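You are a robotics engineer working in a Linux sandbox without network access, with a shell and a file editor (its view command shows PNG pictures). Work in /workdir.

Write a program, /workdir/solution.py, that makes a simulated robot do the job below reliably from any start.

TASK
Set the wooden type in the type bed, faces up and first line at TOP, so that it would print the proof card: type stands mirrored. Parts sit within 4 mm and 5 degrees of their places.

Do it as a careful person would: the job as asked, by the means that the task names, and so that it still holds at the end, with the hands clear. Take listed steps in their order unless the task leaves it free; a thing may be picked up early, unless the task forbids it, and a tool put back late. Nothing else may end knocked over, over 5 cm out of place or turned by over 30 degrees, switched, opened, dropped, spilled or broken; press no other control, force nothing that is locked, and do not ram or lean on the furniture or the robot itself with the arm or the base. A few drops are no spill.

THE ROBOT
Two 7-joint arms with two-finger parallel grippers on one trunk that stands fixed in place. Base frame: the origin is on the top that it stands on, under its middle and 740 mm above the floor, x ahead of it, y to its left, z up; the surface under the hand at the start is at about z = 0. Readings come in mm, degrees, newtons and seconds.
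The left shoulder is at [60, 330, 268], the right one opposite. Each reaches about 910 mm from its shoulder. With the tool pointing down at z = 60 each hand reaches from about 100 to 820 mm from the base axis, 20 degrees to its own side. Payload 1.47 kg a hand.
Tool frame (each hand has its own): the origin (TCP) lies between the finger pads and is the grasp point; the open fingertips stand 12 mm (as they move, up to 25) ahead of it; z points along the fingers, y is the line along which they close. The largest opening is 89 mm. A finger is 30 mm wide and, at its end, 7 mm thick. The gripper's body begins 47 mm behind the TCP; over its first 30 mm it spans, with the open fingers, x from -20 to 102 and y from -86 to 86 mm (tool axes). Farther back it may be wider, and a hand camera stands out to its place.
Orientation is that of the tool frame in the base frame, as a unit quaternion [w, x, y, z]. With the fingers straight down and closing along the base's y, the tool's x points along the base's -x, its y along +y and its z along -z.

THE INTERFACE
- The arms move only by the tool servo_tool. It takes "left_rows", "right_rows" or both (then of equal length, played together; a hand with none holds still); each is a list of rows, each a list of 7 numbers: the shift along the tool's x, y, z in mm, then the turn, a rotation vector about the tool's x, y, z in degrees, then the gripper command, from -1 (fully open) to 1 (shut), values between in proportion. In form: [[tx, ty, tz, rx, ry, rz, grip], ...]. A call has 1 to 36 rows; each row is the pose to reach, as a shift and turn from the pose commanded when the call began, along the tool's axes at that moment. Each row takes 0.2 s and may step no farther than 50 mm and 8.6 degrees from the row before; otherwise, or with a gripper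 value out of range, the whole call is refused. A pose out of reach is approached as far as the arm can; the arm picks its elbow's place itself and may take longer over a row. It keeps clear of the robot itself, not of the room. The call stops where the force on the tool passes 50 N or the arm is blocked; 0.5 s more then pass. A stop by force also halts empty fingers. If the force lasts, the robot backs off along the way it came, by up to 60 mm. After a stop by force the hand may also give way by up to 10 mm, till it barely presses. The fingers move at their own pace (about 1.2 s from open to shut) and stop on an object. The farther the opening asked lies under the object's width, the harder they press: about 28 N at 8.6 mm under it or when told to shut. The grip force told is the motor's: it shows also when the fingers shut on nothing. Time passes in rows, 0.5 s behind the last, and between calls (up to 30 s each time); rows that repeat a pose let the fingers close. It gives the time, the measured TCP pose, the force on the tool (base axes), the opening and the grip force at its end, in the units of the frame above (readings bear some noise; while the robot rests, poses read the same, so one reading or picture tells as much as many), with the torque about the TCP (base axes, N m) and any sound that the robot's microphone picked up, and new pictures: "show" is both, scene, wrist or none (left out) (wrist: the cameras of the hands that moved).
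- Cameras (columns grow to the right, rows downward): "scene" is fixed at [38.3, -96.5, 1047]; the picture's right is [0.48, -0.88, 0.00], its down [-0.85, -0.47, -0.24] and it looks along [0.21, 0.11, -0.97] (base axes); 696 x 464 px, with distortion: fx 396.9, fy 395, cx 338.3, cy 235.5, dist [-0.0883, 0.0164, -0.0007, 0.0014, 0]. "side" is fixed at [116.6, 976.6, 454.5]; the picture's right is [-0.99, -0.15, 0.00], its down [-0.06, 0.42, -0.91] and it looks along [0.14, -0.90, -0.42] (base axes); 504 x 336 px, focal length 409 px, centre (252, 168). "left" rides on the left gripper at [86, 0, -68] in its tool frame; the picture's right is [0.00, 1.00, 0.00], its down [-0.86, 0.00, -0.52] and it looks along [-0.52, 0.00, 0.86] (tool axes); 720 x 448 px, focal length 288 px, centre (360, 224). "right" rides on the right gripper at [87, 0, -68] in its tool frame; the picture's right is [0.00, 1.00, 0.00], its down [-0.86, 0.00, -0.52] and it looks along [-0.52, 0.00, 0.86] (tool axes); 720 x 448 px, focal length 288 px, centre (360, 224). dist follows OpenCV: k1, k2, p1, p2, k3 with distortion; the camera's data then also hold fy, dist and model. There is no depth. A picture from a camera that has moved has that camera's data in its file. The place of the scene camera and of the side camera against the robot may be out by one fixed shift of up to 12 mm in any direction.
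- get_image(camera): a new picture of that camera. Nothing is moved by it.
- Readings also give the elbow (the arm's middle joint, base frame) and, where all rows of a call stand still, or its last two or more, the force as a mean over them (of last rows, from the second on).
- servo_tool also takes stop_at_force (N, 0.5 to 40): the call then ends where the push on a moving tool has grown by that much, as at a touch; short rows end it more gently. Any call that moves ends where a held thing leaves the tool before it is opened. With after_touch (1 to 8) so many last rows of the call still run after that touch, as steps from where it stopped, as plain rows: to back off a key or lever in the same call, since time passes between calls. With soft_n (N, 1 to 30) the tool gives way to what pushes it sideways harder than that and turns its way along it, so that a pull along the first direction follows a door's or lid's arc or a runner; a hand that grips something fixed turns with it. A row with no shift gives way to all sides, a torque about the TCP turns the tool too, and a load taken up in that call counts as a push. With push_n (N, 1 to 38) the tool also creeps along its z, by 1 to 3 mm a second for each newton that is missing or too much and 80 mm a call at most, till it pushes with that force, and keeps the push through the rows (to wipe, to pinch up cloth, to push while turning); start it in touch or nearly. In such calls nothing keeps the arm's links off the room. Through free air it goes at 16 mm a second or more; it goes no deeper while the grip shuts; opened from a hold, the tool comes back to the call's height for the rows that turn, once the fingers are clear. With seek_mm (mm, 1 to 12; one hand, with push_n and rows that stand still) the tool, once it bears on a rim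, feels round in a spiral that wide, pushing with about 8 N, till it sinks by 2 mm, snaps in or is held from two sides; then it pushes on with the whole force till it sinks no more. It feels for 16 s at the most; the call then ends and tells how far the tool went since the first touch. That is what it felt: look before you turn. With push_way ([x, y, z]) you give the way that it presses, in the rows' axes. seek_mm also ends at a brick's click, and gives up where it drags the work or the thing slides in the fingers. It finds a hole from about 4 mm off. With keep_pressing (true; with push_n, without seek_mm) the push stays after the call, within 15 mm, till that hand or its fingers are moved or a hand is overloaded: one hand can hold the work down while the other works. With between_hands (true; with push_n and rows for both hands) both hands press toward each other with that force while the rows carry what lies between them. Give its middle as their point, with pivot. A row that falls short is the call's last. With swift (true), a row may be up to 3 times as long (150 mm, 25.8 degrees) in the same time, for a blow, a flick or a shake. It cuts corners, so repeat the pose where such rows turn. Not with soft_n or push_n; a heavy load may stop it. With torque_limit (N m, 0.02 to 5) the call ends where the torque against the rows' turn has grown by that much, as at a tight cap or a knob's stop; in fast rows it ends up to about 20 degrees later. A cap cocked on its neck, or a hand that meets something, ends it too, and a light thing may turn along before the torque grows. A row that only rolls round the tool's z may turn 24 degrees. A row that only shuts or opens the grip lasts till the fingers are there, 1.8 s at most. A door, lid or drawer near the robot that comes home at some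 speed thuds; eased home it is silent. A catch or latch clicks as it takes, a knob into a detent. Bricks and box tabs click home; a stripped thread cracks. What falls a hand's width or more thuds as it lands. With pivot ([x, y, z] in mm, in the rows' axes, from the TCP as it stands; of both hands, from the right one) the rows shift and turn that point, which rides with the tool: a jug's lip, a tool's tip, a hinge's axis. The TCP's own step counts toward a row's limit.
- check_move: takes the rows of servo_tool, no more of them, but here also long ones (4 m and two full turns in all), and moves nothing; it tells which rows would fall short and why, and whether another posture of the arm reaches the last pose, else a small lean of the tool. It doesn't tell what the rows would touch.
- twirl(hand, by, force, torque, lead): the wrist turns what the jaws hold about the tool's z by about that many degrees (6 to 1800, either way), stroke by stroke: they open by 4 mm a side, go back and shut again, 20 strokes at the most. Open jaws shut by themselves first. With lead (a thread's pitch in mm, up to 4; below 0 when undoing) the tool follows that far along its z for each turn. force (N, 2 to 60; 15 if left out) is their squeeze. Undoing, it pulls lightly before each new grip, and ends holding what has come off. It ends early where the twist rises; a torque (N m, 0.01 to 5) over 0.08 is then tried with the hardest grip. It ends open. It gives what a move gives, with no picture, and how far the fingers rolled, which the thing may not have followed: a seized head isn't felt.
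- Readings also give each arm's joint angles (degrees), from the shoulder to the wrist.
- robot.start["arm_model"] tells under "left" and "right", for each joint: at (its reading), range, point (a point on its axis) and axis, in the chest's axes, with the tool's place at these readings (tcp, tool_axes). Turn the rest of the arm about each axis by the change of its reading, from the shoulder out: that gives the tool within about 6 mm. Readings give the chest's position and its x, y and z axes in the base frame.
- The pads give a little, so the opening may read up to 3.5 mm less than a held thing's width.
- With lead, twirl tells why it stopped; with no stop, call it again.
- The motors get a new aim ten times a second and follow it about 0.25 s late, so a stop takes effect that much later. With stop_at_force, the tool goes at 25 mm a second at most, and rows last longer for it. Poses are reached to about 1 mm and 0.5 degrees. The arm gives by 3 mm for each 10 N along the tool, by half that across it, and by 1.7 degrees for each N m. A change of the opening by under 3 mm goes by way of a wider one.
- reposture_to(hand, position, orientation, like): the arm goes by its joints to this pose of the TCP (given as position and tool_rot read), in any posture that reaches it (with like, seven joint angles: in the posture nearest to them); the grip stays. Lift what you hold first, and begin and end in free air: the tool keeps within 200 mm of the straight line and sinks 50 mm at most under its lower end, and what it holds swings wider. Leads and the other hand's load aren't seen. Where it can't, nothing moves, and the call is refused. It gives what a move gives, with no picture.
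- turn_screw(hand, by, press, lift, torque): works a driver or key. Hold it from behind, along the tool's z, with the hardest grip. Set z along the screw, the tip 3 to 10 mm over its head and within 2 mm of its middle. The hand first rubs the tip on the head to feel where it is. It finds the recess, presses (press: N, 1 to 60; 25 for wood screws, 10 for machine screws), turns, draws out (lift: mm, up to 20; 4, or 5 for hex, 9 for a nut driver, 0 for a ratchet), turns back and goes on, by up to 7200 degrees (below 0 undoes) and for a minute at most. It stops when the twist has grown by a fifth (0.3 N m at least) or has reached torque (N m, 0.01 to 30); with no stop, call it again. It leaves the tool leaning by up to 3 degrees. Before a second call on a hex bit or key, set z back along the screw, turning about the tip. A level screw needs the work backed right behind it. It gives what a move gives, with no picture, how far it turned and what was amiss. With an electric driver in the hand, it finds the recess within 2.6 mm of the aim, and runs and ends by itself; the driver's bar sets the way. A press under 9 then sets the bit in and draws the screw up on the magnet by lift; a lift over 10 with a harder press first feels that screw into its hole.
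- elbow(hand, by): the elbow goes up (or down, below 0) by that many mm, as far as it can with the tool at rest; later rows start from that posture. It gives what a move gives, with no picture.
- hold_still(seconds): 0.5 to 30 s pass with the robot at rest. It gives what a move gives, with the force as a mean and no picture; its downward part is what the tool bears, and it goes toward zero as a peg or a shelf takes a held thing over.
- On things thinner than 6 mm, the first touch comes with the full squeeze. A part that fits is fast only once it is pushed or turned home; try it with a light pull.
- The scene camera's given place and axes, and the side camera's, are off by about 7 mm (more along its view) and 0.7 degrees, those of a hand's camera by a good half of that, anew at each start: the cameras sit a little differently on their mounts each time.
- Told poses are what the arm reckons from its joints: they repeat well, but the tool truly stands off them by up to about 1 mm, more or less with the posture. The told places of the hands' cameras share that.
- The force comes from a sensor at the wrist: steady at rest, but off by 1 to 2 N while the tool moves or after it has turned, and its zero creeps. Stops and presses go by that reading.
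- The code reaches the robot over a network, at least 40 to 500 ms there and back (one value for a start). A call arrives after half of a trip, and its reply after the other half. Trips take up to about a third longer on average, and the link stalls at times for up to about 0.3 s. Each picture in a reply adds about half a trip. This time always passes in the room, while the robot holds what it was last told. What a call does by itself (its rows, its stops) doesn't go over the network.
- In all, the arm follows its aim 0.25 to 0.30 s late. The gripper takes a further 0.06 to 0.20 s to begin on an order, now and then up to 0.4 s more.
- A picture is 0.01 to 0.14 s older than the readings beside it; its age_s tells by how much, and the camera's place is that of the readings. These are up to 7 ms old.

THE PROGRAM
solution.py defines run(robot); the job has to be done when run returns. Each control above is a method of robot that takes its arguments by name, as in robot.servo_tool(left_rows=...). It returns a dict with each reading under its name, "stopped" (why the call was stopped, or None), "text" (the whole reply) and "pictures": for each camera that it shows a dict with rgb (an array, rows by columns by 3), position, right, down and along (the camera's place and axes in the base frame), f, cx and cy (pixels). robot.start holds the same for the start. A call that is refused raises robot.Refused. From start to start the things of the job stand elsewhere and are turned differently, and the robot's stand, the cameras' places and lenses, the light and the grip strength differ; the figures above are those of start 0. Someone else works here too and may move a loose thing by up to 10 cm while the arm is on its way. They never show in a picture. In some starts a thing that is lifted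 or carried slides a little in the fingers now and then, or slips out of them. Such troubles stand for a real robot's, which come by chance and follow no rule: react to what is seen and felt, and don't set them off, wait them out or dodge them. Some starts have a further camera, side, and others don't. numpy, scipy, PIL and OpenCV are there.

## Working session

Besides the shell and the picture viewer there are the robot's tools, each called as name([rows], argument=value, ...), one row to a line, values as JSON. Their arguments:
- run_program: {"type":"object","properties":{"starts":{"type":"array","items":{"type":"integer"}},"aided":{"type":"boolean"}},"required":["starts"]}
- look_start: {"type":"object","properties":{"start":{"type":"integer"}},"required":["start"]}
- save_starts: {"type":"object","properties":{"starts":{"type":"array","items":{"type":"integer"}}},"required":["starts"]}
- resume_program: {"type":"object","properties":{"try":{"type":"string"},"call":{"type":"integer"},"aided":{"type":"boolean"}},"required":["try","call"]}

Start 0 reads:
clock: 0.0
left_position: [382.9, 372.0, 297.8]
left_tool_rot: [0.0, 0.0, 1.0, 0.0]
left_contact_force: [0.0, 0.0, 0.0]
left_ft_torque: [0.0, 0.0, 0.0]
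left_width: 88.9
left_grasp_force: 0.0
left_joint angles: [-52.1, -37.8, 33.6, 132.5, 20.1, 81.0, 152.3]
left_elbow: [-6.0, 198.0, 526.1]
right_position: [462.8, -18.0, 322.2]
right_tool_rot: [0.0, 0.001, 1.0, -0.001]
right_contact_force: [0.0, 0.0, 0.0]
right_ft_torque: [0.0, 0.0, 0.0]
right_width: 88.9
right_grasp_force: 0.0
right_joint angles: [27.6, 6.1, 10.9, 94.3, -1.2, 79.8, -141.2]
right_elbow: [128.1, -283.2, 554.0]
chest position: [-0.0, 0.1, 268.1]
chest axes: [[1.0, 0.0, 0.0], [0.0, 1.0, 0.0], [0.0, 0.0, 1.0]]
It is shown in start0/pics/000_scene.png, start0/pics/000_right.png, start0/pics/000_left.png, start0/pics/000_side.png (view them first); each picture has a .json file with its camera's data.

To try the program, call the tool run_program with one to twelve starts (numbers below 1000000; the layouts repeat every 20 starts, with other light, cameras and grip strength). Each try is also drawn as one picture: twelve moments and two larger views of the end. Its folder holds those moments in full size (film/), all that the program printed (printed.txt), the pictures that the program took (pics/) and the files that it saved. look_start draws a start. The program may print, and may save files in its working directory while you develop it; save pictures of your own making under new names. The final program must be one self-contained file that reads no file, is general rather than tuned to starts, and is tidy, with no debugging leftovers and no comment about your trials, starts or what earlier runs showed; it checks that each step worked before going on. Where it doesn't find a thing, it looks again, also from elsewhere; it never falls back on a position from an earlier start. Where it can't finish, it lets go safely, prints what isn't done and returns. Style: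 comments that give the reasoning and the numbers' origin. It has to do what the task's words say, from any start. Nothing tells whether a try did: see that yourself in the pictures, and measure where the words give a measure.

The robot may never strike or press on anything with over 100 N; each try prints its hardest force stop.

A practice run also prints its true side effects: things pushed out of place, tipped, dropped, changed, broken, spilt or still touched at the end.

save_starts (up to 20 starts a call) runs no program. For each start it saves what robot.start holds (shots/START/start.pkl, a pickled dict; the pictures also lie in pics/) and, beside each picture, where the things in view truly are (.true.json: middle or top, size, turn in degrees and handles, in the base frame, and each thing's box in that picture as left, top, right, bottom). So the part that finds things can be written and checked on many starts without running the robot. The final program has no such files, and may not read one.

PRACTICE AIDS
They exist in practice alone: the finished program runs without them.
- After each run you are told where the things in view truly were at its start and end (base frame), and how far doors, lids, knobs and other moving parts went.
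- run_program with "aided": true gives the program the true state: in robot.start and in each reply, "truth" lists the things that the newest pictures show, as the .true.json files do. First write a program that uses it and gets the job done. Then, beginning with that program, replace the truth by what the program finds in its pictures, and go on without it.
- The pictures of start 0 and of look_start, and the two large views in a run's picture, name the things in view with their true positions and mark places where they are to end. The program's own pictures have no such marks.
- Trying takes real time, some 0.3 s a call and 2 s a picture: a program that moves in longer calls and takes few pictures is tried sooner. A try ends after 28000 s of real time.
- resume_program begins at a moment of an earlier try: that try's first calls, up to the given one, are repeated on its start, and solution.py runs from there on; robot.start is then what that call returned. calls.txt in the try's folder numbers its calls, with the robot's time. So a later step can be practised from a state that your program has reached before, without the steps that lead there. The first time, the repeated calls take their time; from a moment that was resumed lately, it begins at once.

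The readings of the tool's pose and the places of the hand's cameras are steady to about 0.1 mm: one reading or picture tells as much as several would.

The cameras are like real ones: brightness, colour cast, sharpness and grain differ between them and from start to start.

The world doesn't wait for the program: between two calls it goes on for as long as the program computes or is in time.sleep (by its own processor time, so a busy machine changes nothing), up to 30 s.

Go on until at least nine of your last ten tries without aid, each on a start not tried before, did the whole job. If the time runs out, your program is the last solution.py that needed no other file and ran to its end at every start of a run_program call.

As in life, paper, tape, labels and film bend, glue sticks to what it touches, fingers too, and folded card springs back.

```bash
cd /workdir; ls -laR . | head -50; cat start0/pics/*.json; nproc; free -g
```

```text
.:
total 16
drwxr-xr-x  4 agent agent 4096 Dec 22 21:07 .
drwxr-xr-x 22 root  root  4096 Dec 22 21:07 ..
drwxr-xr-x  2 agent agent 4096 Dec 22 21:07 pics
drwxr-xr-x  3 agent agent 4096 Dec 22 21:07 start0

./pics:
total 8
drwxr-xr-x 2 agent agent 4096 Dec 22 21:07 .
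drwxr-xr-x 4 agent agent 4096 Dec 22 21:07 ..

./start0:
total 12
drwxr-xr-x 3 agent agent 4096 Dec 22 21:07 .
drwxr-xr-x 4 agent agent 4096 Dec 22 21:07 ..
drwxr-xr-x 2 agent agent 4096 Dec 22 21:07 pics

./start0/pics:
total 1624
drwxr-xr-x 2 agent agent   4096 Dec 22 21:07 .
drwxr-xr-x 3 agent agent   4096 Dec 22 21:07 ..
-rw-r--r-- 1 agent agent    194 Jan  1  1970 000_left.json
-rw-r--r-- 1 agent agent 424753 Jan  1  1970 000_left.png
-rw-r--r-- 1 agent agent    193 Jan  1  1970 000_right.json
-rw-r--r-- 1 agent agent 497064 Jan  1  1970 000_right.png
-rw-r--r-- 1 agent agent    273 Jan  1  1970 000_scene.json
-rw-r--r-- 1 agent agent 433154 Jan  1  1970 000_scene.png
-rw-r--r-- 1 agent agent    196 Jan  1  1970 000_side.json
-rw-r--r-- 1 agent agent 275566 Jan  1  1970 000_side.png
{"position": [297.3, 371.2, 366.6], "right": [-0.0003, 1.0, -0.0011], "down": [0.8561, 0.0008, 0.5169], "along": [0.5169, -0.0008, -0.8561], "f": 288.5, "cx": 360.0, "cy": 224.0, "age_s": 0.083}{"position": [376.7, -17.7, 391.0], "right": [0.0019, 1.0, -0.003], "down": [0.8558, -0.0001, 0.5173], "along": [0.5173, -0.0036, -0.8558], "f": 288.5, "cx": 360.0, "cy": 224.0, "age_s": 0.107}{"position": [38.3, -96.5, 1047.0], "right": [0.481, -0.8767, 0.0], "down": [-0.8518, -0.4673, -0.2368], "along": [0.2077, 0.1139, -0.9715], "f": 396.9, "cx": 338.3, "cy": 235.5, "fy": 395.0, "dist": [-0.0883, 0.0164, -0.0007, 0.0014, 0], "model": "radial", "age_s": 0.086}{"position": [116.6, 976.6, 454.5], "right": [-0.9884, -0.1519, 0.0], "down": [-0.0641, 0.4175, -0.9064], "along": [0.1376, -0.8959, -0.4224], "f": 408.8, "cx": 252.0, "cy": 168.0, "age_s": 0.087}2
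               total        used        free      shared  buff/cache   available
Mem:               3           0           3           0           0           3
Swap:              0           0           0
```

View /workdir/start0/pics/000_scene.png

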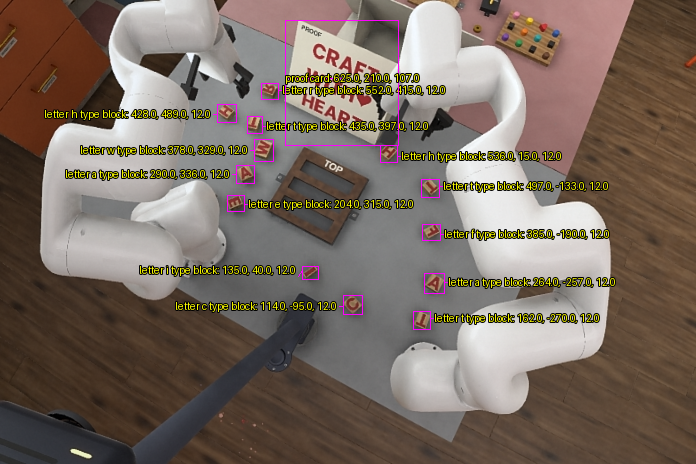

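View /workdir/start0/pics/000_right.png

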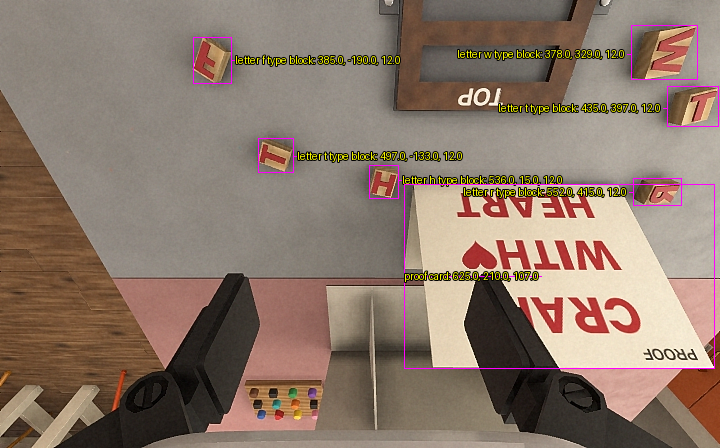

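View /workdir/start0/pics/000_left.png

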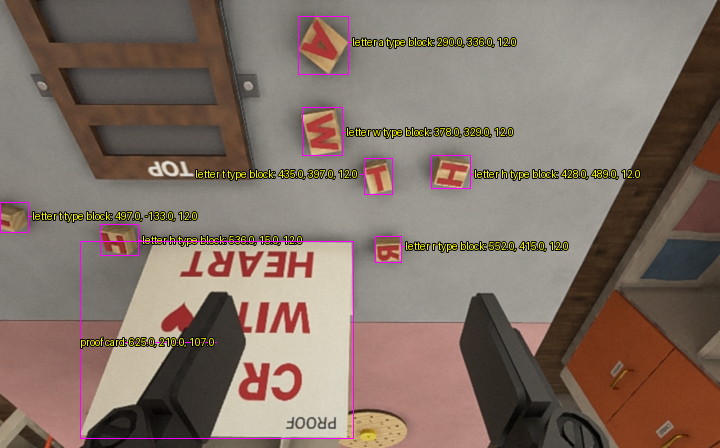

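View /workdir/start0/pics/000_side.png

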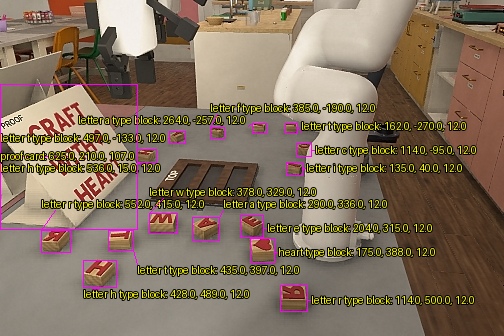

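save_starts(starts=[0,1,2,3,4,5,6,7,8,9,10,11,12,13,14,15,16,17,18,19])

```text
shots/0: start.pkl, pics/000_scene.true.json, pics/000_right.true.json, pics/000_left.true.json, pics/000_side.true.json
shots/1: start.pkl, pics/000_scene.true.json, pics/000_right.true.json, pics/000_left.true.json, pics/000_side.true.json
shots/2: start.pkl, pics/000_scene.true.json, pics/000_right.true.json, pics/000_left.true.json, pics/000_side.true.json
shots/3: start.pkl, pics/000_scene.true.json, pics/000_right.true.json, pics/000_left.true.json, pics/000_side.true.json
shots/4: start.pkl, pics/000_scene.true.json, pics/000_right.true.json, pics/000_left.true.json, pics/000_side.true.json
shots/5: start.pkl, pics/000_scene.true.json, pics/000_right.true.json, pics/000_left.true.json, pics/000_side.true.json
shots/6: start.pkl, pics/000_scene.true.json, pics/000_right.true.json, pics/000_left.true.json, pics/000_side.true.json
shots/7: start.pkl, pics/000_scene.true.json, pics/000_right.true.json, pics/000_left.true.json, pics/000_side.true.json
shots/8: start.pkl, pics/000_scene.true.json, pics/000_right.true.json, pics/000_left.true.json, pics/000_side.true.json
shots/9: start.pkl, pics/000_scene.true.json, pics/000_right.true.json, pics/000_left.true.json, pics/000_side.true.json
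shots/10: start.pkl, pics/000_scene.true.json, pics/000_right.true.json, pics/000_left.true.json, pics/000_side.true.json
shots/11: start.pkl, pics/000_scene.true.json, pics/000_right.true.json, pics/000_left.true.json, pics/000_side.true.json
shots/12: start.pkl, pics/000_scene.true.json, pics/000_right.true.json, pics/000_left.true.json, pics/000_side.true.json
shots/13: start.pkl, pics/000_scene.true.json, pics/000_right.true.json, pics/000_left.true.json, pics/000_side.true.json
shots/14: start.pkl, pics/000_scene.true.json, pics/000_right.true.json, pics/000_left.true.json, pics/000_side.true.json
shots/15: start.pkl, pics/000_scene.true.json, pics/000_right.true.json, pics/000_left.true.json, pics/000_side.true.json
shots/16: start.pkl, pics/000_scene.true.json, pics/000_right.true.json, pics/000_left.true.json, pics/000_side.true.json
shots/17: start.pkl, pics/000_scene.true.json, pics/000_right.true.json, pics/000_left.true.json, pics/000_side.true.json
shots/18: start.pkl, pics/000_scene.true.json, pics/000_right.true.json, pics/000_left.true.json, pics/000_side.true.json
shots/19: start.pkl, pics/000_scene.true.json, pics/000_right.true.json, pics/000_left.true.json, pics/000_side.true.json
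```

```bash
cd /workdir; ls -la shots/0 shots/0/pics shots/1/pics; cat shots/0/pics/000_scene.true.json; echo; python3 -c "
import pickle
d=pickle.load(open('shots/0/start.pkl','rb'))
for k,v in d.items():
    if k=='pictures':
        for c,p in v.items():
            print(c,{a:(b if a!='rgb' else b.shape) for a,b in p.items()})
    else: print(k,v)
"; python3 -c "import cv2,scipy,numpy,PIL,sys;print(cv2.__version__,scipy.__version__,numpy.__version__,PIL.__version__,sys.version)"; pip list 2>/dev/null; fc-list | head
```

```text
shots/0:
total 3352
drwxr-xr-x  3 agent agent    4096 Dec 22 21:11 .
drwxr-xr-x 22 agent agent    4096 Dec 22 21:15 ..
drwxr-xr-x  2 agent agent    4096 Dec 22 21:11 pics
-rw-r--r--  1 agent agent 3417353 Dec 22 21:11 start.pkl

shots/0/pics:
total 1640
drwxr-xr-x 2 agent agent   4096 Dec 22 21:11 .
drwxr-xr-x 3 agent agent   4096 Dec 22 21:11 ..
-rw-r--r-- 1 agent agent    194 Jan  1  1970 000_left.json
-rw-r--r-- 1 agent agent 433540 Jan  1  1970 000_left.png
-rw-r--r-- 1 agent agent   2565 Jan  1  1970 000_left.true.json
-rw-r--r-- 1 agent agent    193 Jan  1  1970 000_right.json
-rw-r--r-- 1 agent agent 516464 Jan  1  1970 000_right.png
-rw-r--r-- 1 agent agent   2537 Jan  1  1970 000_right.true.json
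-rw-r--r-- 1 agent agent    273 Jan  1  1970 000_scene.json
-rw-r--r-- 1 agent agent 423860 Jan  1  1970 000_scene.png
-rw-r--r-- 1 agent agent   2742 Jan  1  1970 000_scene.true.json
-rw-r--r-- 1 agent agent    196 Jan  1  1970 000_side.json
-rw-r--r-- 1 agent agent 257623 Jan  1  1970 000_side.png
-rw-r--r-- 1 agent agent   2797 Jan  1  1970 000_side.true.json

shots/1/pics:
total 1568
drwxr-xr-x 2 agent agent   4096 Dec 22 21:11 .
drwxr-xr-x 3 agent agent   4096 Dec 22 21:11 ..
-rw-r--r-- 1 agent agent    193 Jan  1  1970 000_left.json
-rw-r--r-- 1 agent agent 421594 Jan  1  1970 000_left.png
-rw-r--r-- 1 agent agent   2511 Jan  1  1970 000_left.true.json
-rw-r--r-- 1 agent agent    193 Jan  1  1970 000_right.json
-rw-r--r-- 1 agent agent 465764 Jan  1  1970 000_right.png
-rw-r--r-- 1 agent agent   2620 Jan  1  1970 000_right.true.json
-rw-r--r-- 1 agent agent    272 Jan  1  1970 000_scene.json
-rw-r--r-- 1 agent agent 397979 Jan  1  1970 000_scene.png
-rw-r--r-- 1 agent agent   2803 Jan  1  1970 000_scene.true.json
-rw-r--r-- 1 agent agent    195 Jan  1  1970 000_side.json
-rw-r--r-- 1 agent agent 271125 Jan  1  1970 000_side.png
-rw-r--r-- 1 agent agent   2802 Jan  1  1970 000_side.true.json
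{"time_s": 0.0, "things": [{"name": "letter c type block", "centre": [114.0, -95.0, 12.0], "size": [33.0, 37.0, 23.0], "yaw": 162.0, "tilt": 0, "foot_top_z": [0.0, 23.0], "box": [343, 295, 362, 314]}, {"name": "letter r type block", "centre": [552.0, 415.0, 12.0], "size": [31.0, 37.0, 23.0], "yaw": -176.0, "tilt": 0, "foot_top_z": [0.0, 23.0], "box": [261, 83, 278, 99]}, {"name": "letter a type block", "centre": [264.0, -257.0, 12.0], "size": [35.0, 37.0, 23.0], "yaw": -93.0, "tilt": 0, "foot_top_z": [0.0, 23.0], "box": [424, 273, 444, 293]}, {"name": "letter f type block", "centre": [385.0, -190.0, 12.0], "size": [25.0, 37.0, 23.0], "yaw": -124.0, "tilt": 0, "foot_top_z": [0.0, 23.0], "box": [422, 224, 440, 240]}, {"name": "letter t type block", "centre": [435.0, 397.0, 12.0], "size": [29.0, 37.0, 23.0], "yaw": 105.0, "tilt": 0, "foot_top_z": [0.0, 23.0], "box": [247, 116, 262, 133]}, {"name": "letter w type block", "centre": [378.0, 329.0, 12.0], "size": [47.0, 37.0, 23.0], "yaw": 9.0, "tilt": 0, "foot_top_z": [0.0, 23.0], "box": [254, 139, 273, 161]}, {"name": "letter i type block", "centre": [135.0, 40.0, 12.0], "size": [14.0, 37.0, 23.0], "yaw": -116.0, "tilt": 0, "foot_top_z": [0.0, 23.0], "box": [302, 266, 318, 279]}, {"name": "letter t type block", "centre": [497.0, -133.0, 12.0], "size": [29.0, 37.0, 23.0], "yaw": 158.0, "tilt": 0, "foot_top_z": [0.0, 23.0], "box": [421, 179, 439, 197]}, {"name": "letter h type block", "centre": [428.0, 489.0, 12.0], "size": [32.0, 37.0, 23.0], "yaw": 172.0, "tilt": 0, "foot_top_z": [0.0, 23.0], "box": [217, 104, 236, 122]}, {"name": "heart type block", "centre": [175.0, 388.0, 12.0], "size": [39.0, 37.0, 23.0], "yaw": 106.0, "tilt": 0, "foot_top_z": [0.0, 23.0]}, {"name": "letter h type block", "centre": [536.0, 15.0, 12.0], "size":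 [32.0, 37.0, 23.0], "yaw": 78.0, "tilt": 0, "foot_top_z": [0.0, 23.0], "box": [380, 145, 397, 162]}, {"name": "letter e type block", "centre": [204.0, 315.0, 12.0], "size": [26.0, 37.0, 23.0], "yaw": 52.0, "tilt": 0, "foot_top_z": [0.0, 23.0], "box": [227, 195, 244, 211]}, {"name": "letter a type block", "centre": [290.0, 336.0, 12.0], "size": [35.0, 37.0, 23.0], "yaw": -36.0, "tilt": 0, "foot_top_z": [0.0, 23.0], "box": [236, 165, 254, 183]}, {"name": "letter r type block", "centre": [114.0, 500.0, 12.0], "size": [31.0, 37.0, 23.0], "yaw": 97.0, "tilt": 0, "foot_top_z": [0.0, 23.0]}, {"name": "letter t type block", "centre": [162.0, -270.0, 12.0], "size": [29.0, 37.0, 23.0], "yaw": 96.0, "tilt": 0, "foot_top_z": [0.0, 23.0], "box": [413, 311, 430, 329]}, {"name": "proof card", "centre": [625.0, 210.0, 107.0], "size": [300.0, 163.0, 213.0], "yaw": -90.0, "tilt": 0, "foot_top_z": [0.0, 213.0], "box": [285, 20, 398, 145]}]}
stopped None
text clock: 0.0
left_position: [382.9, 372.0, 297.8]
left_tool_rot: [0.0, 0.0, 1.0, 0.0]
left_contact_force: [0.0, 0.0, 0.0]
left_ft_torque: [0.0, 0.0, 0.0]
left_width: 88.9
left_grasp_force: 0.0
left_joint angles: [-52.1, -37.8, 33.6, 132.5, 20.1, 81.0, 152.3]
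left_elbow: [-6.0, 198.0, 526.1]
right_position: [462.8, -18.0, 322.2]
right_tool_rot: [0.0, 0.001, 1.0, -0.001]
right_contact_force: [0.0, 0.0, 0.0]
right_ft_torque: [0.0, 0.0, 0.0]
right_width: 88.9
right_grasp_force: 0.0
right_joint angles: [27.6, 6.1, 10.9, 94.3, -1.2, 79.8, -141.2]
right_elbow: [128.1, -283.2, 554.0]
chest position: [-0.0, 0.1, 268.1]
chest axes: [[1.0, 0.0, 0.0], [0.0, 1.0, 0.0], [0.0, 0.0, 1.0]]
clock 0.0
left_position [382.9, 372.0, 297.8]
left_tool_rot [0.0, 0.0, 1.0, 0.0]
left_contact_force [0.0, 0.0, 0.0]
left_ft_torque [0.0, 0.0, 0.0]
left_width 88.9
left_grasp_force 0.0
left_joint angles [-52.1, -37.8, 33.6, 132.5, 20.1, 81.0, 152.3]
left_elbow [-6.0, 198.0, 526.1]
right_position [462.8, -18.0, 322.2]
right_tool_rot [0.0, 0.001, 1.0, -0.001]
right_contact_force [0.0, 0.0, 0.0]
right_ft_torque [0.0, 0.0, 0.0]
right_width 88.9
right_grasp_force 0.0
right_joint angles [27.6, 6.1, 10.9, 94.3, -1.2, 79.8, -141.2]
right_elbow [128.1, -283.2, 554.0]
chest position [-0.0, 0.1, 268.1]
chest axes [[1.0, 0.0, 0.0], [0.0, 1.0, 0.0], [0.0, 0.0, 1.0]]
scene {'position': array([  38.3,  -96.5, 1047. ]), 'right': array([ 0.481 , -0.8767,  0.    ]), 'down': array([-0.8518, -0.4673, -0.2368]), 'along': array([ 0.2077,  0.1139, -0.9715]), 'f': 396.9, 'cx': 338.3, 'cy': 235.5, 'fy': 395.0, 'dist': array([-0.0883,  0.0164, -0.0007,  0.0014,  0.    ]), 'model': 'radial', 'age_s': 0.086, 'rgb': (464, 696, 3)}
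right {'position': array([376.7, -17.7, 391. ]), 'right': array([ 0.0019,  1.    , -0.003 ]), 'down': array([ 8.558e-01, -1.000e-04,  5.173e-01]), 'along': array([ 0.5173, -0.0036, -0.8558]), 'f': 288.5, 'cx': 360.0, 'cy': 224.0, 'age_s': 0.107, 'rgb': (448, 720, 3)}
left {'position': array([297.3, 371.2, 366.6]), 'right': array([-3.0e-04,  1.0e+00, -1.1e-03]), 'down': array([8.561e-01, 8.000e-04, 5.169e-01]), 'along': array([ 5.169e-01, -8.000e-04, -8.561e-01]), 'f': 288.5, 'cx': 360.0, 'cy': 224.0, 'age_s': 0.083, 'rgb': (448, 720, 3)}
side {'position': array([116.6, 976.6, 454.5]), 'right': array([-0.9884, -0.1519,  0.    ]), 'down': array([-0.0641,  0.4175, -0.9064]), 'along': array([ 0.1376, -0.8959, -0.4224]), 'f': 408.8, 'cx': 252.0, 'cy': 168.0, 'age_s': 0.087, 'rgb': (336, 504, 3)}
arm_model {'left': {'at': [-52.09, -37.81, 33.58, 132.46, 20.06, 81.0, 152.31], 'range': [[-175.0, 175.0], [-116.0, 118.0], [-175.0, 175.0], [-3.0, 181.0], [-175.0, 175.0], [-95.0, 178.0], [-175.0, 175.0]], 'point': [[60.0, 330.0, 0.0], [60.0, 330.0, 0.0], [-50.4, 188.3, 231.5], [-6.2, 197.7, 258.3], [315.8, 336.6, 276.6], [315.8, 336.6, 276.6], [383.1, 371.9, 179.6]], 'axis': [[0.0, 0.0, -1.0], [-0.7889, 0.6145, 0.0], [0.3767, 0.4837, -0.79], [-0.3888, 0.8567, 0.3391], [-0.8746, -0.4589, 0.1564], [-0.4646, 0.8855, 0.0002], [0.0001, -0.0002, 1.0]], 'slides': [False, False, False, False, False, False, False], 'tcp': [383.0, 372.0, 29.8], 'tool_axes': [[-1.0, 0.0002, 0.0001], [0.0002, 1.0, 0.0002], [-0.0001, 0.0002, -1.0]]}, 'right': {'at': [27.57, 6.11, 10.92, 94.27, -1.23, 79.76, -141.22], 'range': [[-175.0, 175.0], [-116.0, 118.0], [-175.0, 175.0], [-3.0, 181.0], [-175.0, 175.0], [-95.0, 178.0], [-175.0, 175.0]], 'point': [[60.0, -330.0, 0.0], [60.0, -330.0, 0.0], [87.6, -315.6, 291.4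], [128.5, -283.0, 285.9], [403.5, -65.2, 301.1], [403.5, -65.2, 301.1], [462.9, -17.9, 204.0]], 'axis': [[0.0, 0.0, 1.0], [-0.4629, 0.8864, 0.0], [0.0943, 0.0493, 0.9943], [-0.6214, 0.7832, 0.0202], [0.7686, 0.6144, -0.1783], [-0.6245, 0.781, -0.001], [0.0002, -0.0012, -1.0]], 'slides': [False, False, False, False, False, False, False], 'tcp': [462.9, -18.0, 54.2], 'tool_axes': [[-1.0, 0.0023, -0.0002], [0.0023, 1.0, -0.0012], [0.0002, -0.0012, -1.0]]}}
4.12.0 1.16.1 2.3.5 12.3.0 3.13.15 (main, Aug  5 2026, 12:25:43) [GCC 15.3.0]bash: fc-list: command not found
```

View /workdir/out/scenes0.png

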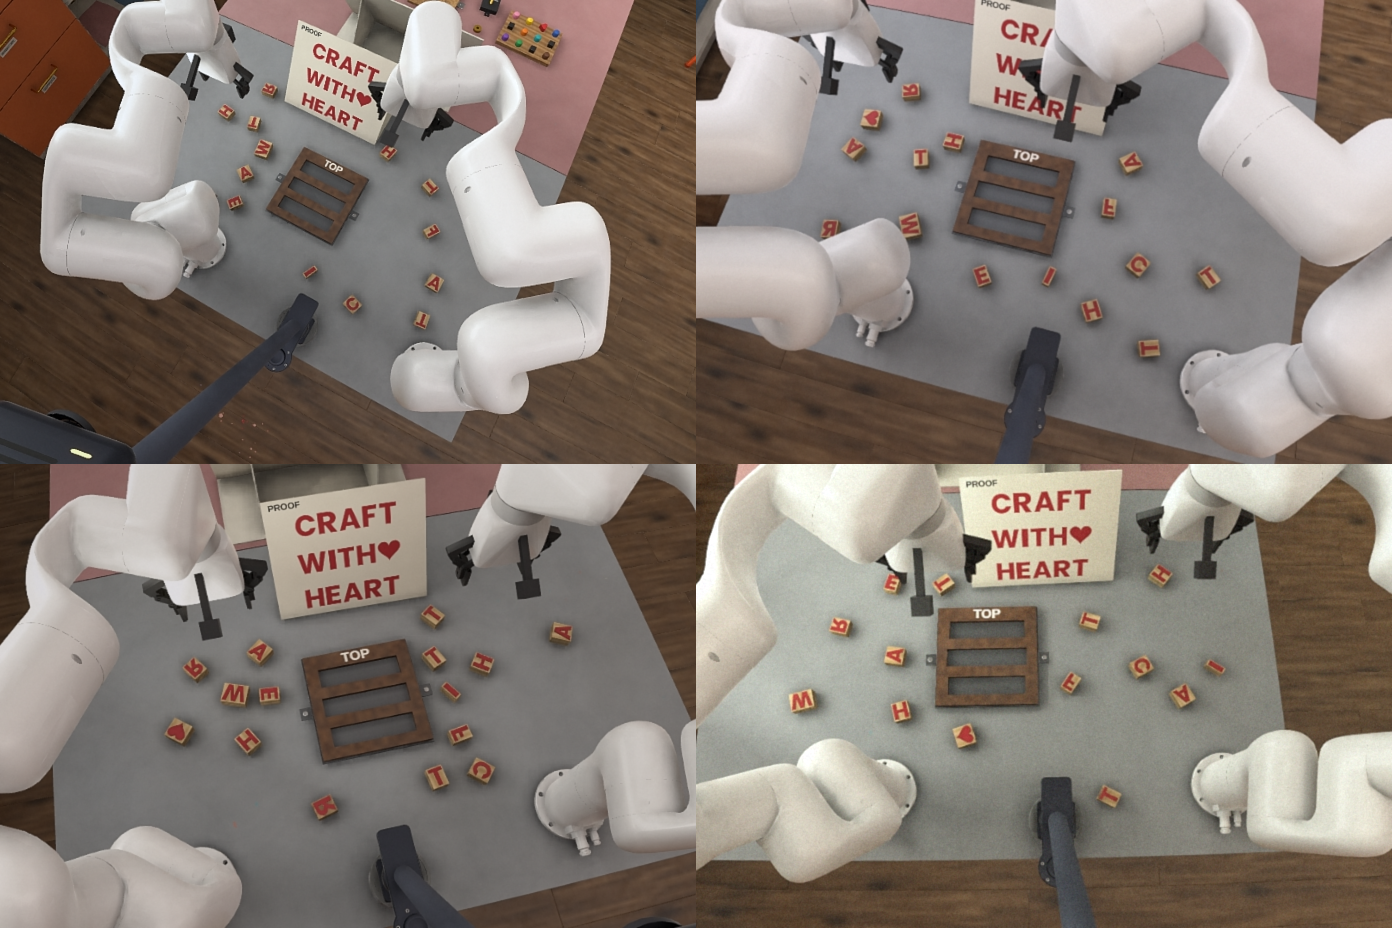

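View /workdir/out/scenes1.png

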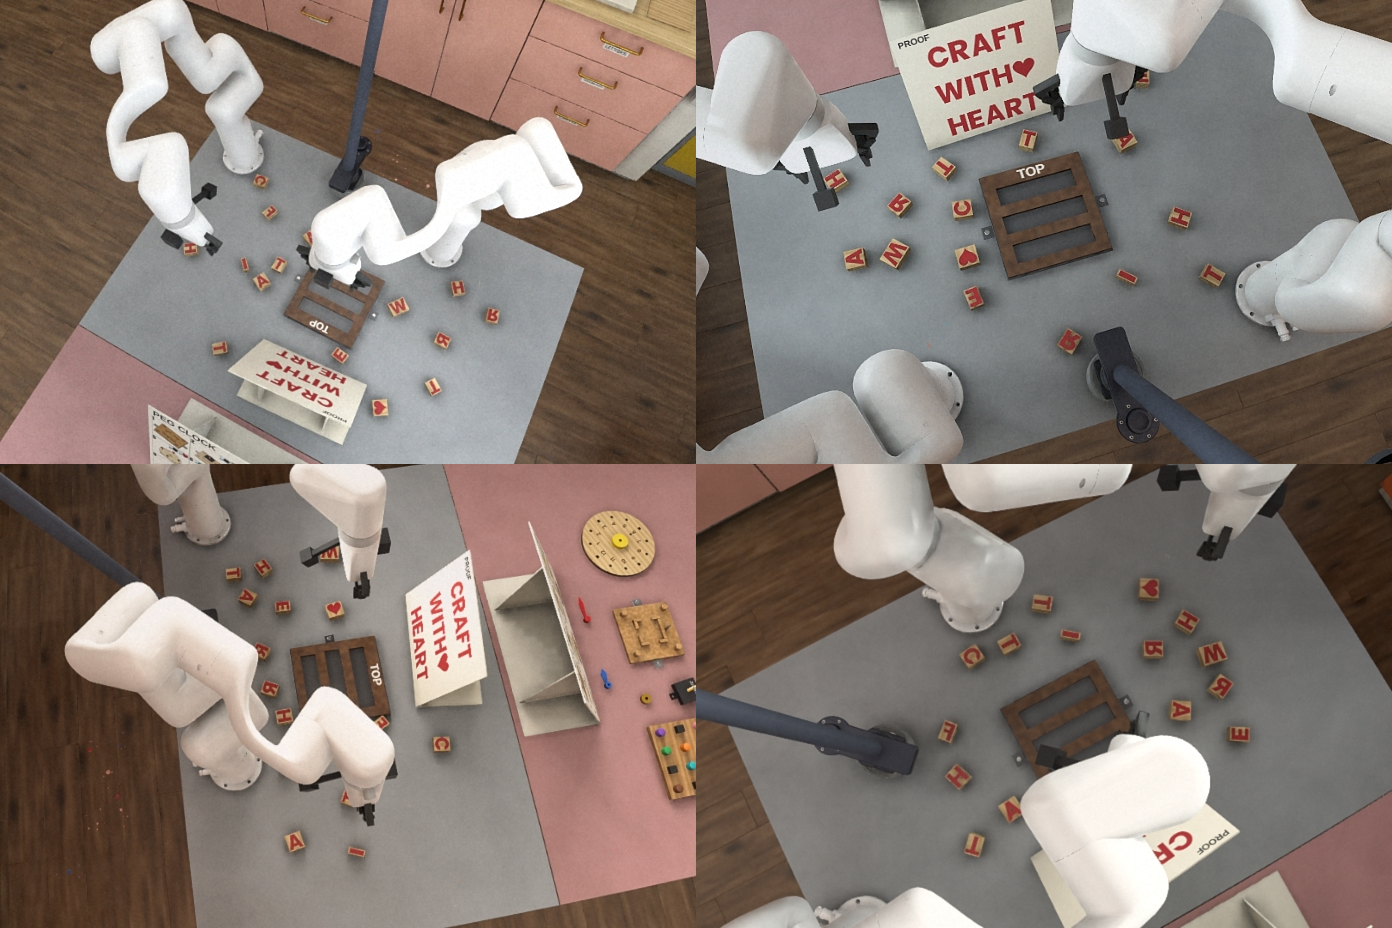

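View /workdir/out/scenes2.png

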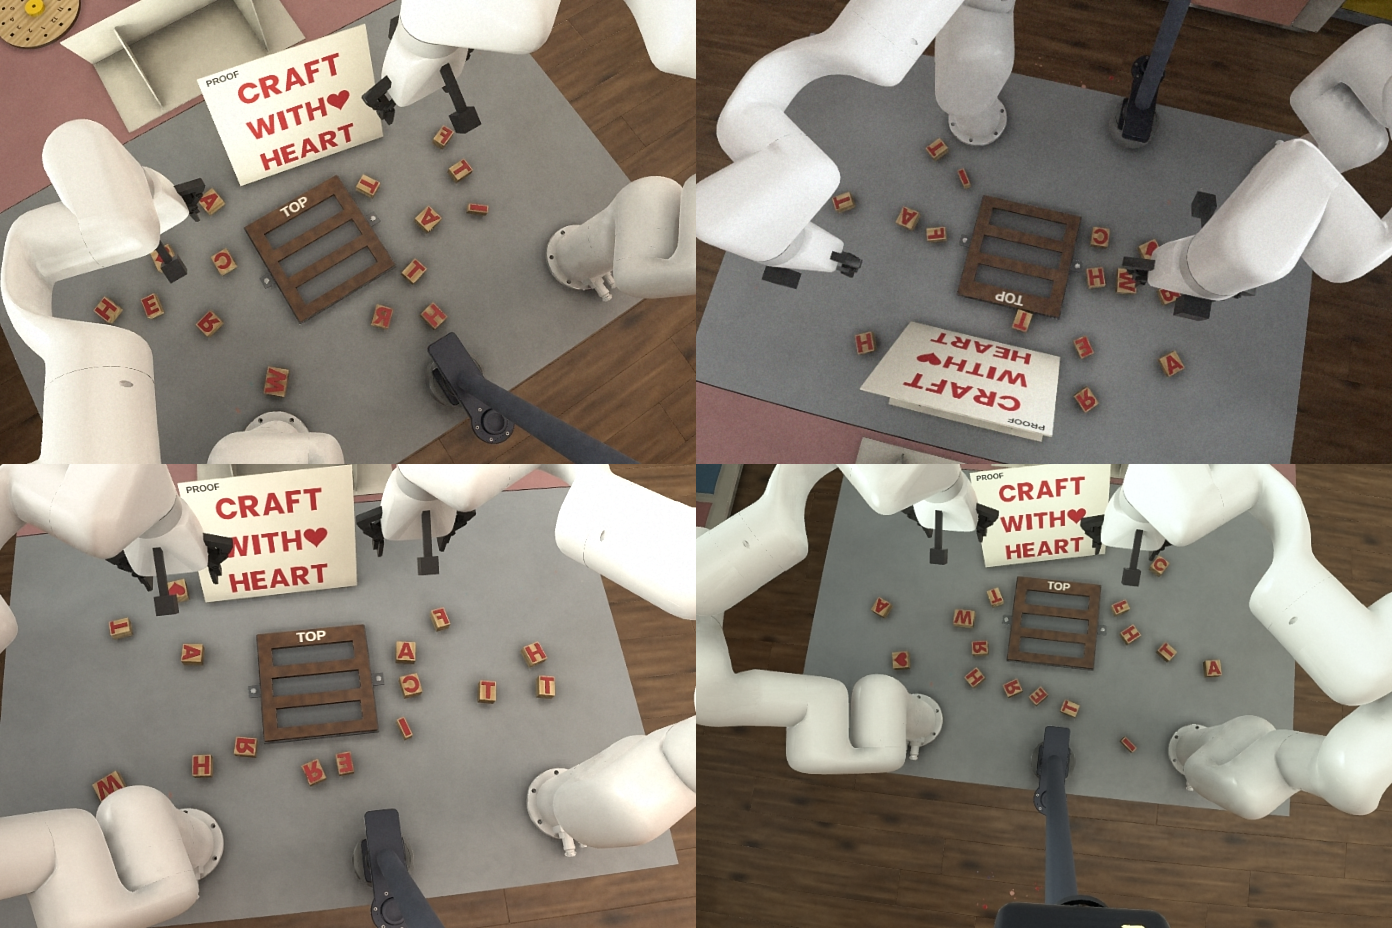

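View /workdir/out/scenes3.png

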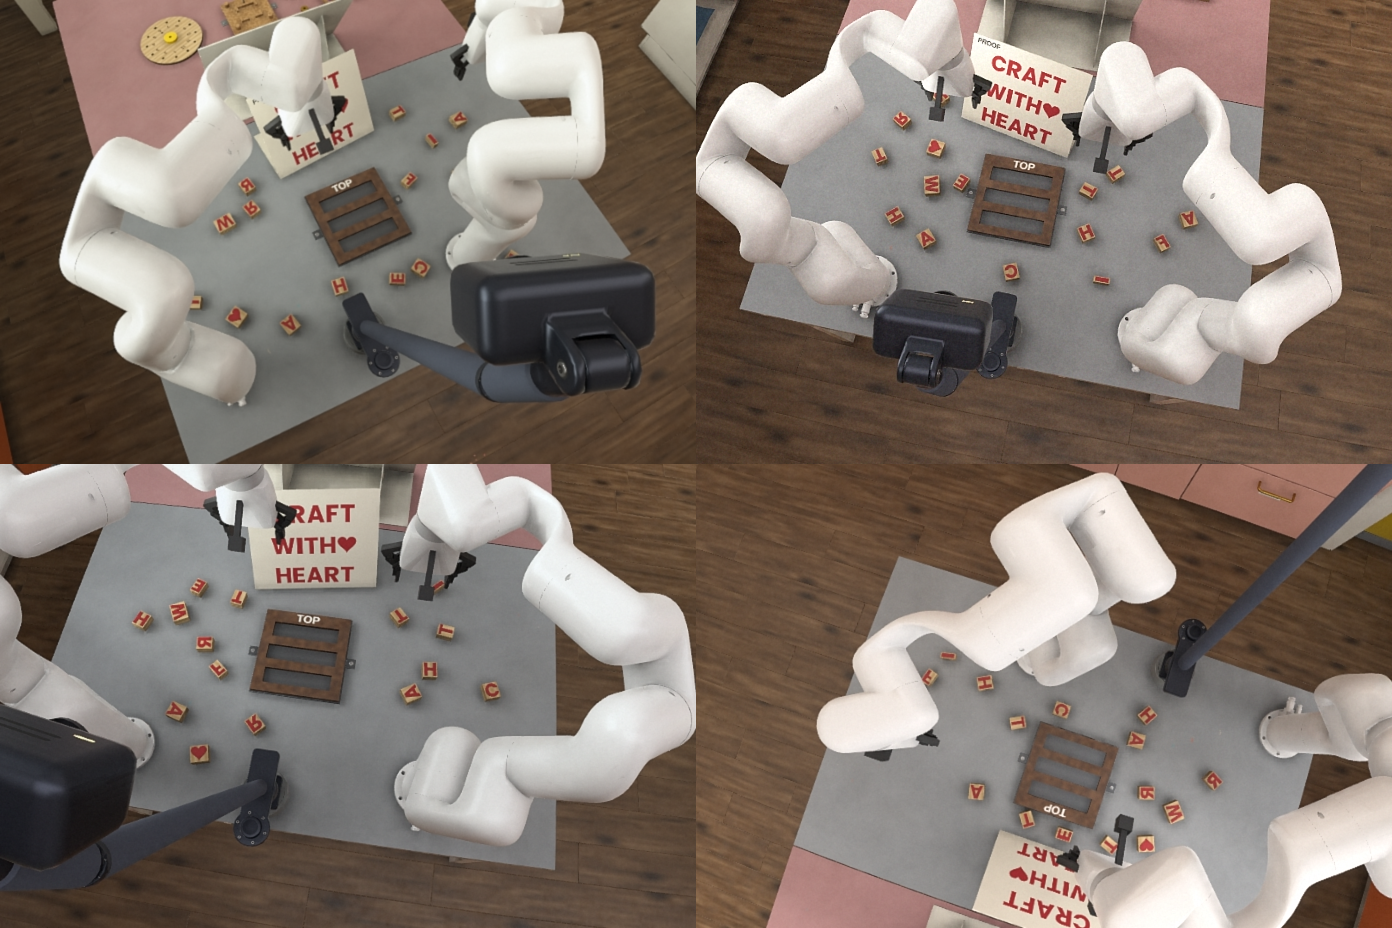

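View /workdir/out/scenes4.png

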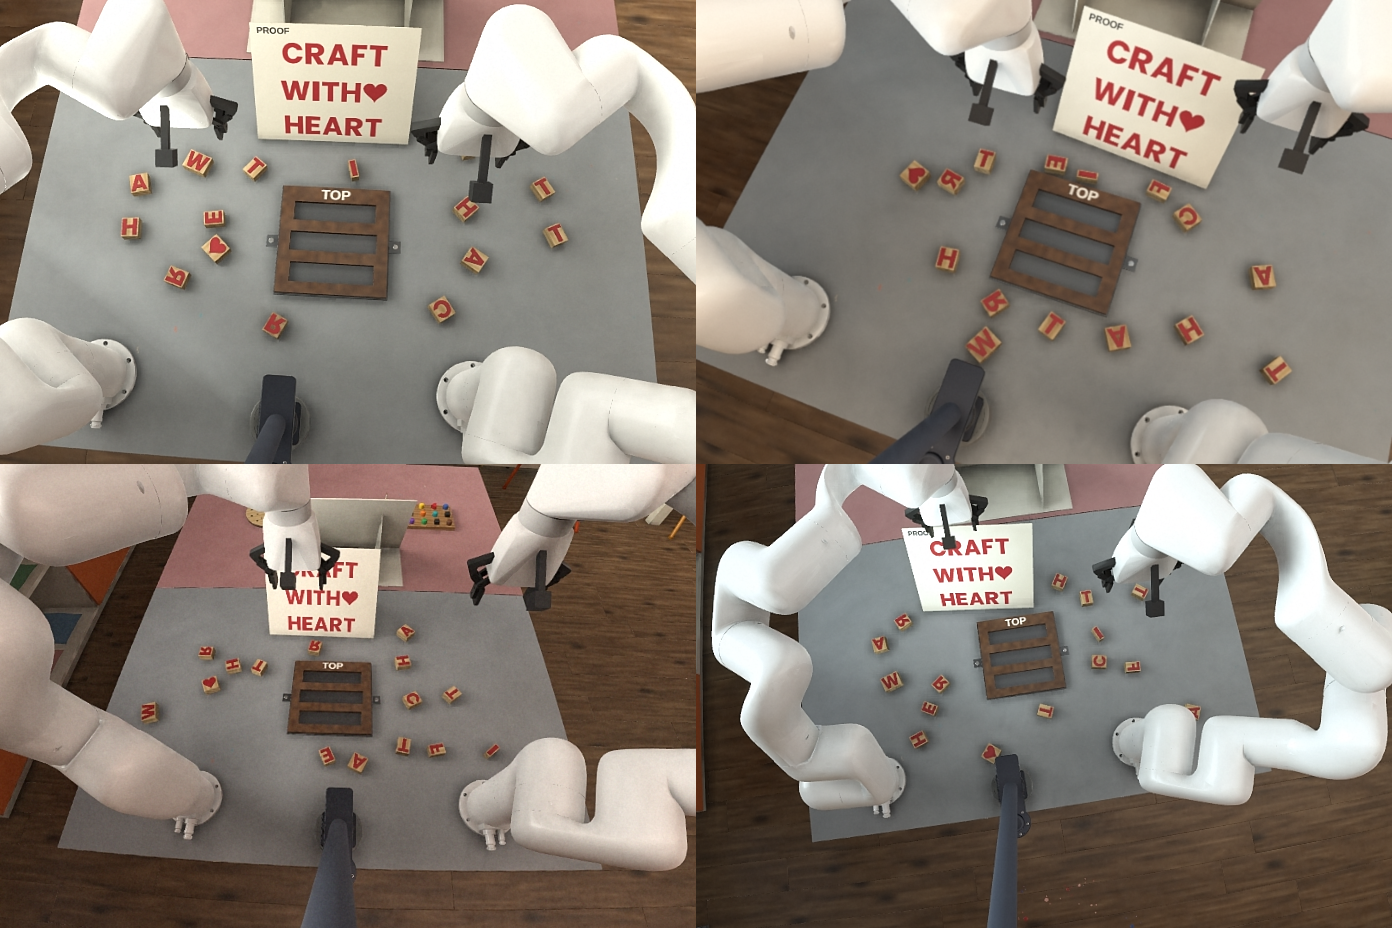

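```bash
cd /workdir; grep -E "START|proof" out/truth.txt | paste - - ; grep -v -E "START|proof" out/truth.txt | sed -E 's/\[[^]]*\] (\[[^]]*\]) [-0-9.]* /\1 /' | sort | uniq -c; python3 -c "
import pickle
for s in range(20):
    d=pickle.load(open(f'shots/{s}/start.pkl','rb'))
    p=d['pictures']
    print(s,d['left_position'],d['left_tool_rot'],d['right_position'],d['right_tool_rot'],d['chest position'],p['scene']['position'],p['scene']['f'],p['left']['f'],p['right']['f'],'side' in p, [k for k in p['left'] if k in('dist','fy')])
"
```

```text
START 0 16 12	    proof card [625.0, 210.0, 107.0] [300.0, 163.0, 213.0] -90.0 0 {}
START 1 16 12	    proof card [599.0, 132.0, 107.0] [300.0, 163.0, 213.0] -92.0 0 {}
START 2 16 12	    proof card [616.0, -45.0, 107.0] [300.0, 163.0, 213.0] -91.0 0 {}
START 3 16 12	    proof card [575.0, 15.0, 107.0] [300.0, 163.0, 213.0] -88.0 0 {}
START 4 16 12	    proof card [595.0, 167.0, 107.0] [300.0, 163.0, 213.0] -87.0 0 {}
START 5 16 12	    proof card [621.0, 70.0, 107.0] [300.0, 163.0, 213.0] -87.0 0 {}
START 6 16 12	    proof card [603.0, -125.0, 107.0] [300.0, 163.0, 213.0] -97.0 0 {}
START 7 16 12	    proof card [473.0, -46.0, 107.0] [300.0, 163.0, 213.0] -130.0 0 {}
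START 8 16 12	    proof card [572.0, -14.0, 107.0] [300.0, 163.0, 213.0] -101.0 0 {}
START 9 16 12	    proof card [594.0, -199.0, 107.0] [300.0, 163.0, 213.0] -90.0 0 {}
START 10 16 12	    proof card [607.0, 131.0, 107.0] [300.0, 163.0, 213.0] -89.0 0 {}
START 11 16 12	    proof card [571.0, 88.0, 107.0] [300.0, 163.0, 213.0] -77.0 0 {}
START 12 16 12	    proof card [564.0, -121.0, 107.0] [300.0, 163.0, 213.0] -84.0 0 {}
START 13 16 12	    proof card [582.0, 56.0, 107.0] [300.0, 163.0, 213.0] -102.0 0 {}
START 14 16 12	    proof card [600.0, -8.0, 107.0] [300.0, 163.0, 213.0] -80.0 0 {}
START 15 16 12	    proof card [597.0, -135.0, 107.0] [300.0, 163.0, 213.0] -91.0 0 {}
START 16 16 12	    proof card [624.0, -56.0, 107.0] [300.0, 163.0, 213.0] -89.0 0 {}
START 17 16 12	    proof card [601.0, -134.0, 107.0] [300.0, 163.0, 213.0] -95.0 0 {}
START 18 16 12	    proof card [614.0, 66.0, 107.0] [300.0, 163.0, 213.0] -91.0 0 {}
START 19 16 12	    proof card [559.0, 15.0, 107.0] [300.0, 163.0, 213.0] -97.0 0 {}
     20     heart type block [39.0, 37.0, 23.0] 0 {}
     40     letter a type block [35.0, 37.0, 23.0] 0 {}
     20     letter c type block [33.0, 37.0, 23.0] 0 {}
     20     letter e type block [26.0, 37.0, 23.0] 0 {}
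     20     letter f type block [25.0, 37.0, 23.0] 0 {}
     40     letter h type block [32.0, 37.0, 23.0] 0 {}
     20     letter i type block [14.0, 37.0, 23.0] 0 {}
     40     letter r type block [31.0, 37.0, 23.0] 0 {}
     60     letter t type block [29.0, 37.0, 23.0] 0 {}
     20     letter w type block [47.0, 37.0, 23.0] 0 {}
0 [382.9, 372.0, 297.8] [0.0, 0.0, 1.0, 0.0] [462.8, -18.0, 322.2] [0.0, 0.001, 1.0, -0.001] [-0.0, 0.1, 268.1] [  38.3  -96.5 1047. ] 396.9 288.5 288.5 True []
1 [413.0, 407.3, 258.6] [0.0, -0.001, 1.0, -0.002] [390.0, 36.8, 323.8] [0.0, 0.0, 1.0, 0.0] [-0.0, -0.0, 268.0] [ -25.3    1.9 1025.8] 519.7 288.5 288.5 True []
2 [419.0, 196.5, 290.8] [0.0, 0.0, 1.0, 0.0] [401.4, -229.0, 271.2] [0.0, -0.001, 1.0, -0.001] [-0.1, -0.0, 268.1] [ -70.1  100.6 1029.5] 580.5 288.5 288.5 True []
3 [350.0, 175.1, 347.3] [0.0, 0.001, 1.0, -0.001] [416.2, -202.1, 303.9] [0.0, 0.0, 1.0, -0.001] [0.2, 0.1, 268.2] [ -30.1   42.9 1050.2] 539.9 288.5 288.5 True []
4 [363.4, 146.0, 319.9] [0.0, 0.0, 1.0, 0.0] [428.2, -176.1, 307.0] [0.002, 0.0, 1.0, -0.002] [-0.1, 0.2, 268.1] [ 657.   308.7 1408.2] 519.2 288.5 288.5 True []
5 [410.4, 342.3, 283.0] [0.001, 0.0, 1.0, 0.0] [388.6, -51.5, 305.0] [0.0, 0.001, 1.0, 0.0] [-0.1, -0.0, 267.9] [ -16.7  162.1 1079.9] 580.5 288.5 288.5 True []
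6 [387.6, -55.3, 324.2] [0.0, 0.0, 1.0, 0.0] [322.3, -460.1, 287.2] [0.0, 0.0, 1.0, 0.001] [-0.1, -0.1, 268.1] [ 261.5 -609.3 1345.2] 580.5 288.5 288.5 True []
7 [434.5, 470.6, 282.1] [0.002, 0.001, 1.0, -0.001] [386.7, 60.2, 320.3] [0.0, 0.0, 1.0, 0.0] [0.0, 0.1, 268.1] [ 289.9   37.9 1022.6] 537.4 288.5 288.5 True []
8 [419.0, 281.5, 254.9] [0.001, 0.0, 1.0, 0.0] [373.5, -114.7, 330.5] [-0.001, 0.0, 1.0, -0.001] [0.0, -0.1, 267.9] [  92.9  172.2 1034.8] 551.4 288.5 288.5 True []
9 [386.1, 65.1, 317.2] [0.0, 0.0, 1.0, 0.0] [459.6, -446.9, 263.9] [0.001, 0.001, 1.0, 0.0] [0.1, 0.2, 268.0] [ 533.  -117.8 1019.8] 508.2 288.5 288.5 True []
10 [417.4, 259.4, 287.1] [0.0, 0.0, 1.0, 0.0] [455.0, -83.9, 259.6] [0.0, 0.0, 1.0, 0.001] [0.0, 0.0, 267.7] [ -34.7   93.4 1030.1] 580.5 288.5 288.5 True []
11 [399.3, 233.7, 293.7] [0.001, 0.0, 1.0, 0.0] [383.6, -76.2, 322.6] [0.0, 0.0, 1.0, 0.0] [-0.0, -0.0, 267.9] [ -19.3   33.4 1076.7] 456.4 288.5 288.5 True []
12 [389.0, -46.6, 285.8] [0.0, 0.0, 1.0, -0.001] [415.6, -488.0, 253.0] [0.001, 0.0, 1.0, -0.002] [-0.0, -0.2, 268.0] [-124.6  121.  1080.4] 448.1 288.5 288.5 True []
13 [426.3, 180.7, 294.8] [0.0, 0.0, 1.0, 0.0] [365.1, -141.6, 326.7] [0.0, 0.001, 1.0, 0.001] [-0.1, 0.1, 268.1] [-177.5  -96.1 1359.5] 580.5 288.5 288.5 True []
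14 [456.2, 76.2, 277.4] [0.0, 0.001, 1.0, 0.0] [425.5, -255.7, 246.7] [0.0, 0.001, 1.0, 0.0] [-0.0, 0.0, 268.1] [-136.4 -170.7 1044.2] 491.7 288.5 288.5 True []
15 [453.8, -90.9, 275.0] [-0.001, 0.0, 1.0, -0.001] [334.7, -519.7, 254.6] [0.0, 0.0, 1.0, 0.0] [0.0, 0.0, 268.0] [ 278.9 -278.1 1077.5] 423.7 288.5 288.5 True []
16 [435.0, 158.5, 246.2] [0.0, 0.0, 1.0, 0.0] [384.2, -257.9, 303.1] [0.001, 0.0, 1.0, 0.0] [-0.0, 0.1, 267.9] [  10.1 -106.6 1064.4] 580.5 288.5 288.5 True []
17 [457.4, 69.7, 217.3] [0.001, 0.001, 1.0, 0.0] [488.5, -315.0, 270.7] [0.0, 0.0, 1.0, 0.0] [-0.1, -0.1, 268.2] [  11.1 -137.8  976.1] 580.5 288.5 288.5 True []
18 [452.4, 98.3, 283.3] [0.0, 0.0, 1.0, 0.0] [365.4, -284.1, 340.3] [0.001, 0.0, 1.0, -0.003] [-0.0, -0.0, 267.8] [-85.8   2.1 771.9] 340.4 288.5 288.5 True []
19 [584.5, 39.0, 241.5] [0.0, 0.0, 1.0, 0.0] [355.0, -297.1, 337.6] [0.001, 0.001, 1.0, 0.0] [-0.1, -0.2, 268.0] [  28.4  -64.6 1071.8] 413.9 288.5 288.5 True []
```

look_start(start=16)

```text
clock: 0.0
left_position: [435.0, 158.5, 246.2]
left_tool_rot: [0.0, 0.0, 1.0, 0.0]
left_contact_force: [0.0, 0.0, 0.0]
left_ft_torque: [0.0, 0.0, 0.0]
left_width: 88.8
left_grasp_force: 0.1
left_joint angles: [39.2, -11.9, -13.6, 126.3, -3.1, 65.4, -152.9]
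left_elbow: [60.1, 345.9, 565.1]
right_position: [384.2, -257.9, 303.1]
right_tool_rot: [0.001, 0.0, 1.0, 0.0]
right_contact_force: [0.0, 0.0, 0.0]
right_ft_torque: [0.0, 0.0, 0.0]
right_width: 88.8
right_grasp_force: 0.1
right_joint angles: [73.3, -44.3, -43.1, 129.8, -28.6, 86.2, -138.5]
right_elbow: [43.0, -509.9, 505.0]
chest position: [-0.0, 0.1, 267.9]
chest axes: [[1.0, -0.0002, 0.0], [0.0002, 1.0, 0.0], [0.0, 0.0, 1.0]]
pictures: runs/002_start16/pics/000_scene.png, runs/002_start16/pics/000_right.png, runs/002_start16/pics/000_left.png, runs/002_start16/pics/000_side.png
```

```bash
cd /workdir; python3 -c "
from PIL import Image
im=Image.new('RGB',(1440,1400))
a=Image.open('shots/0/pics/000_side.png').crop((20,100,320,320)).resize((1200,880),Image.LANCZOS)
im.paste(a,(0,0))
b=Image.open('shots/0/pics/000_left.png').crop((0,0,480,170)).resize((1440,510),Image.LANCZOS)
im.paste(b,(0,885))
im.save('out/z.png')"
```

```text
(no output)
```

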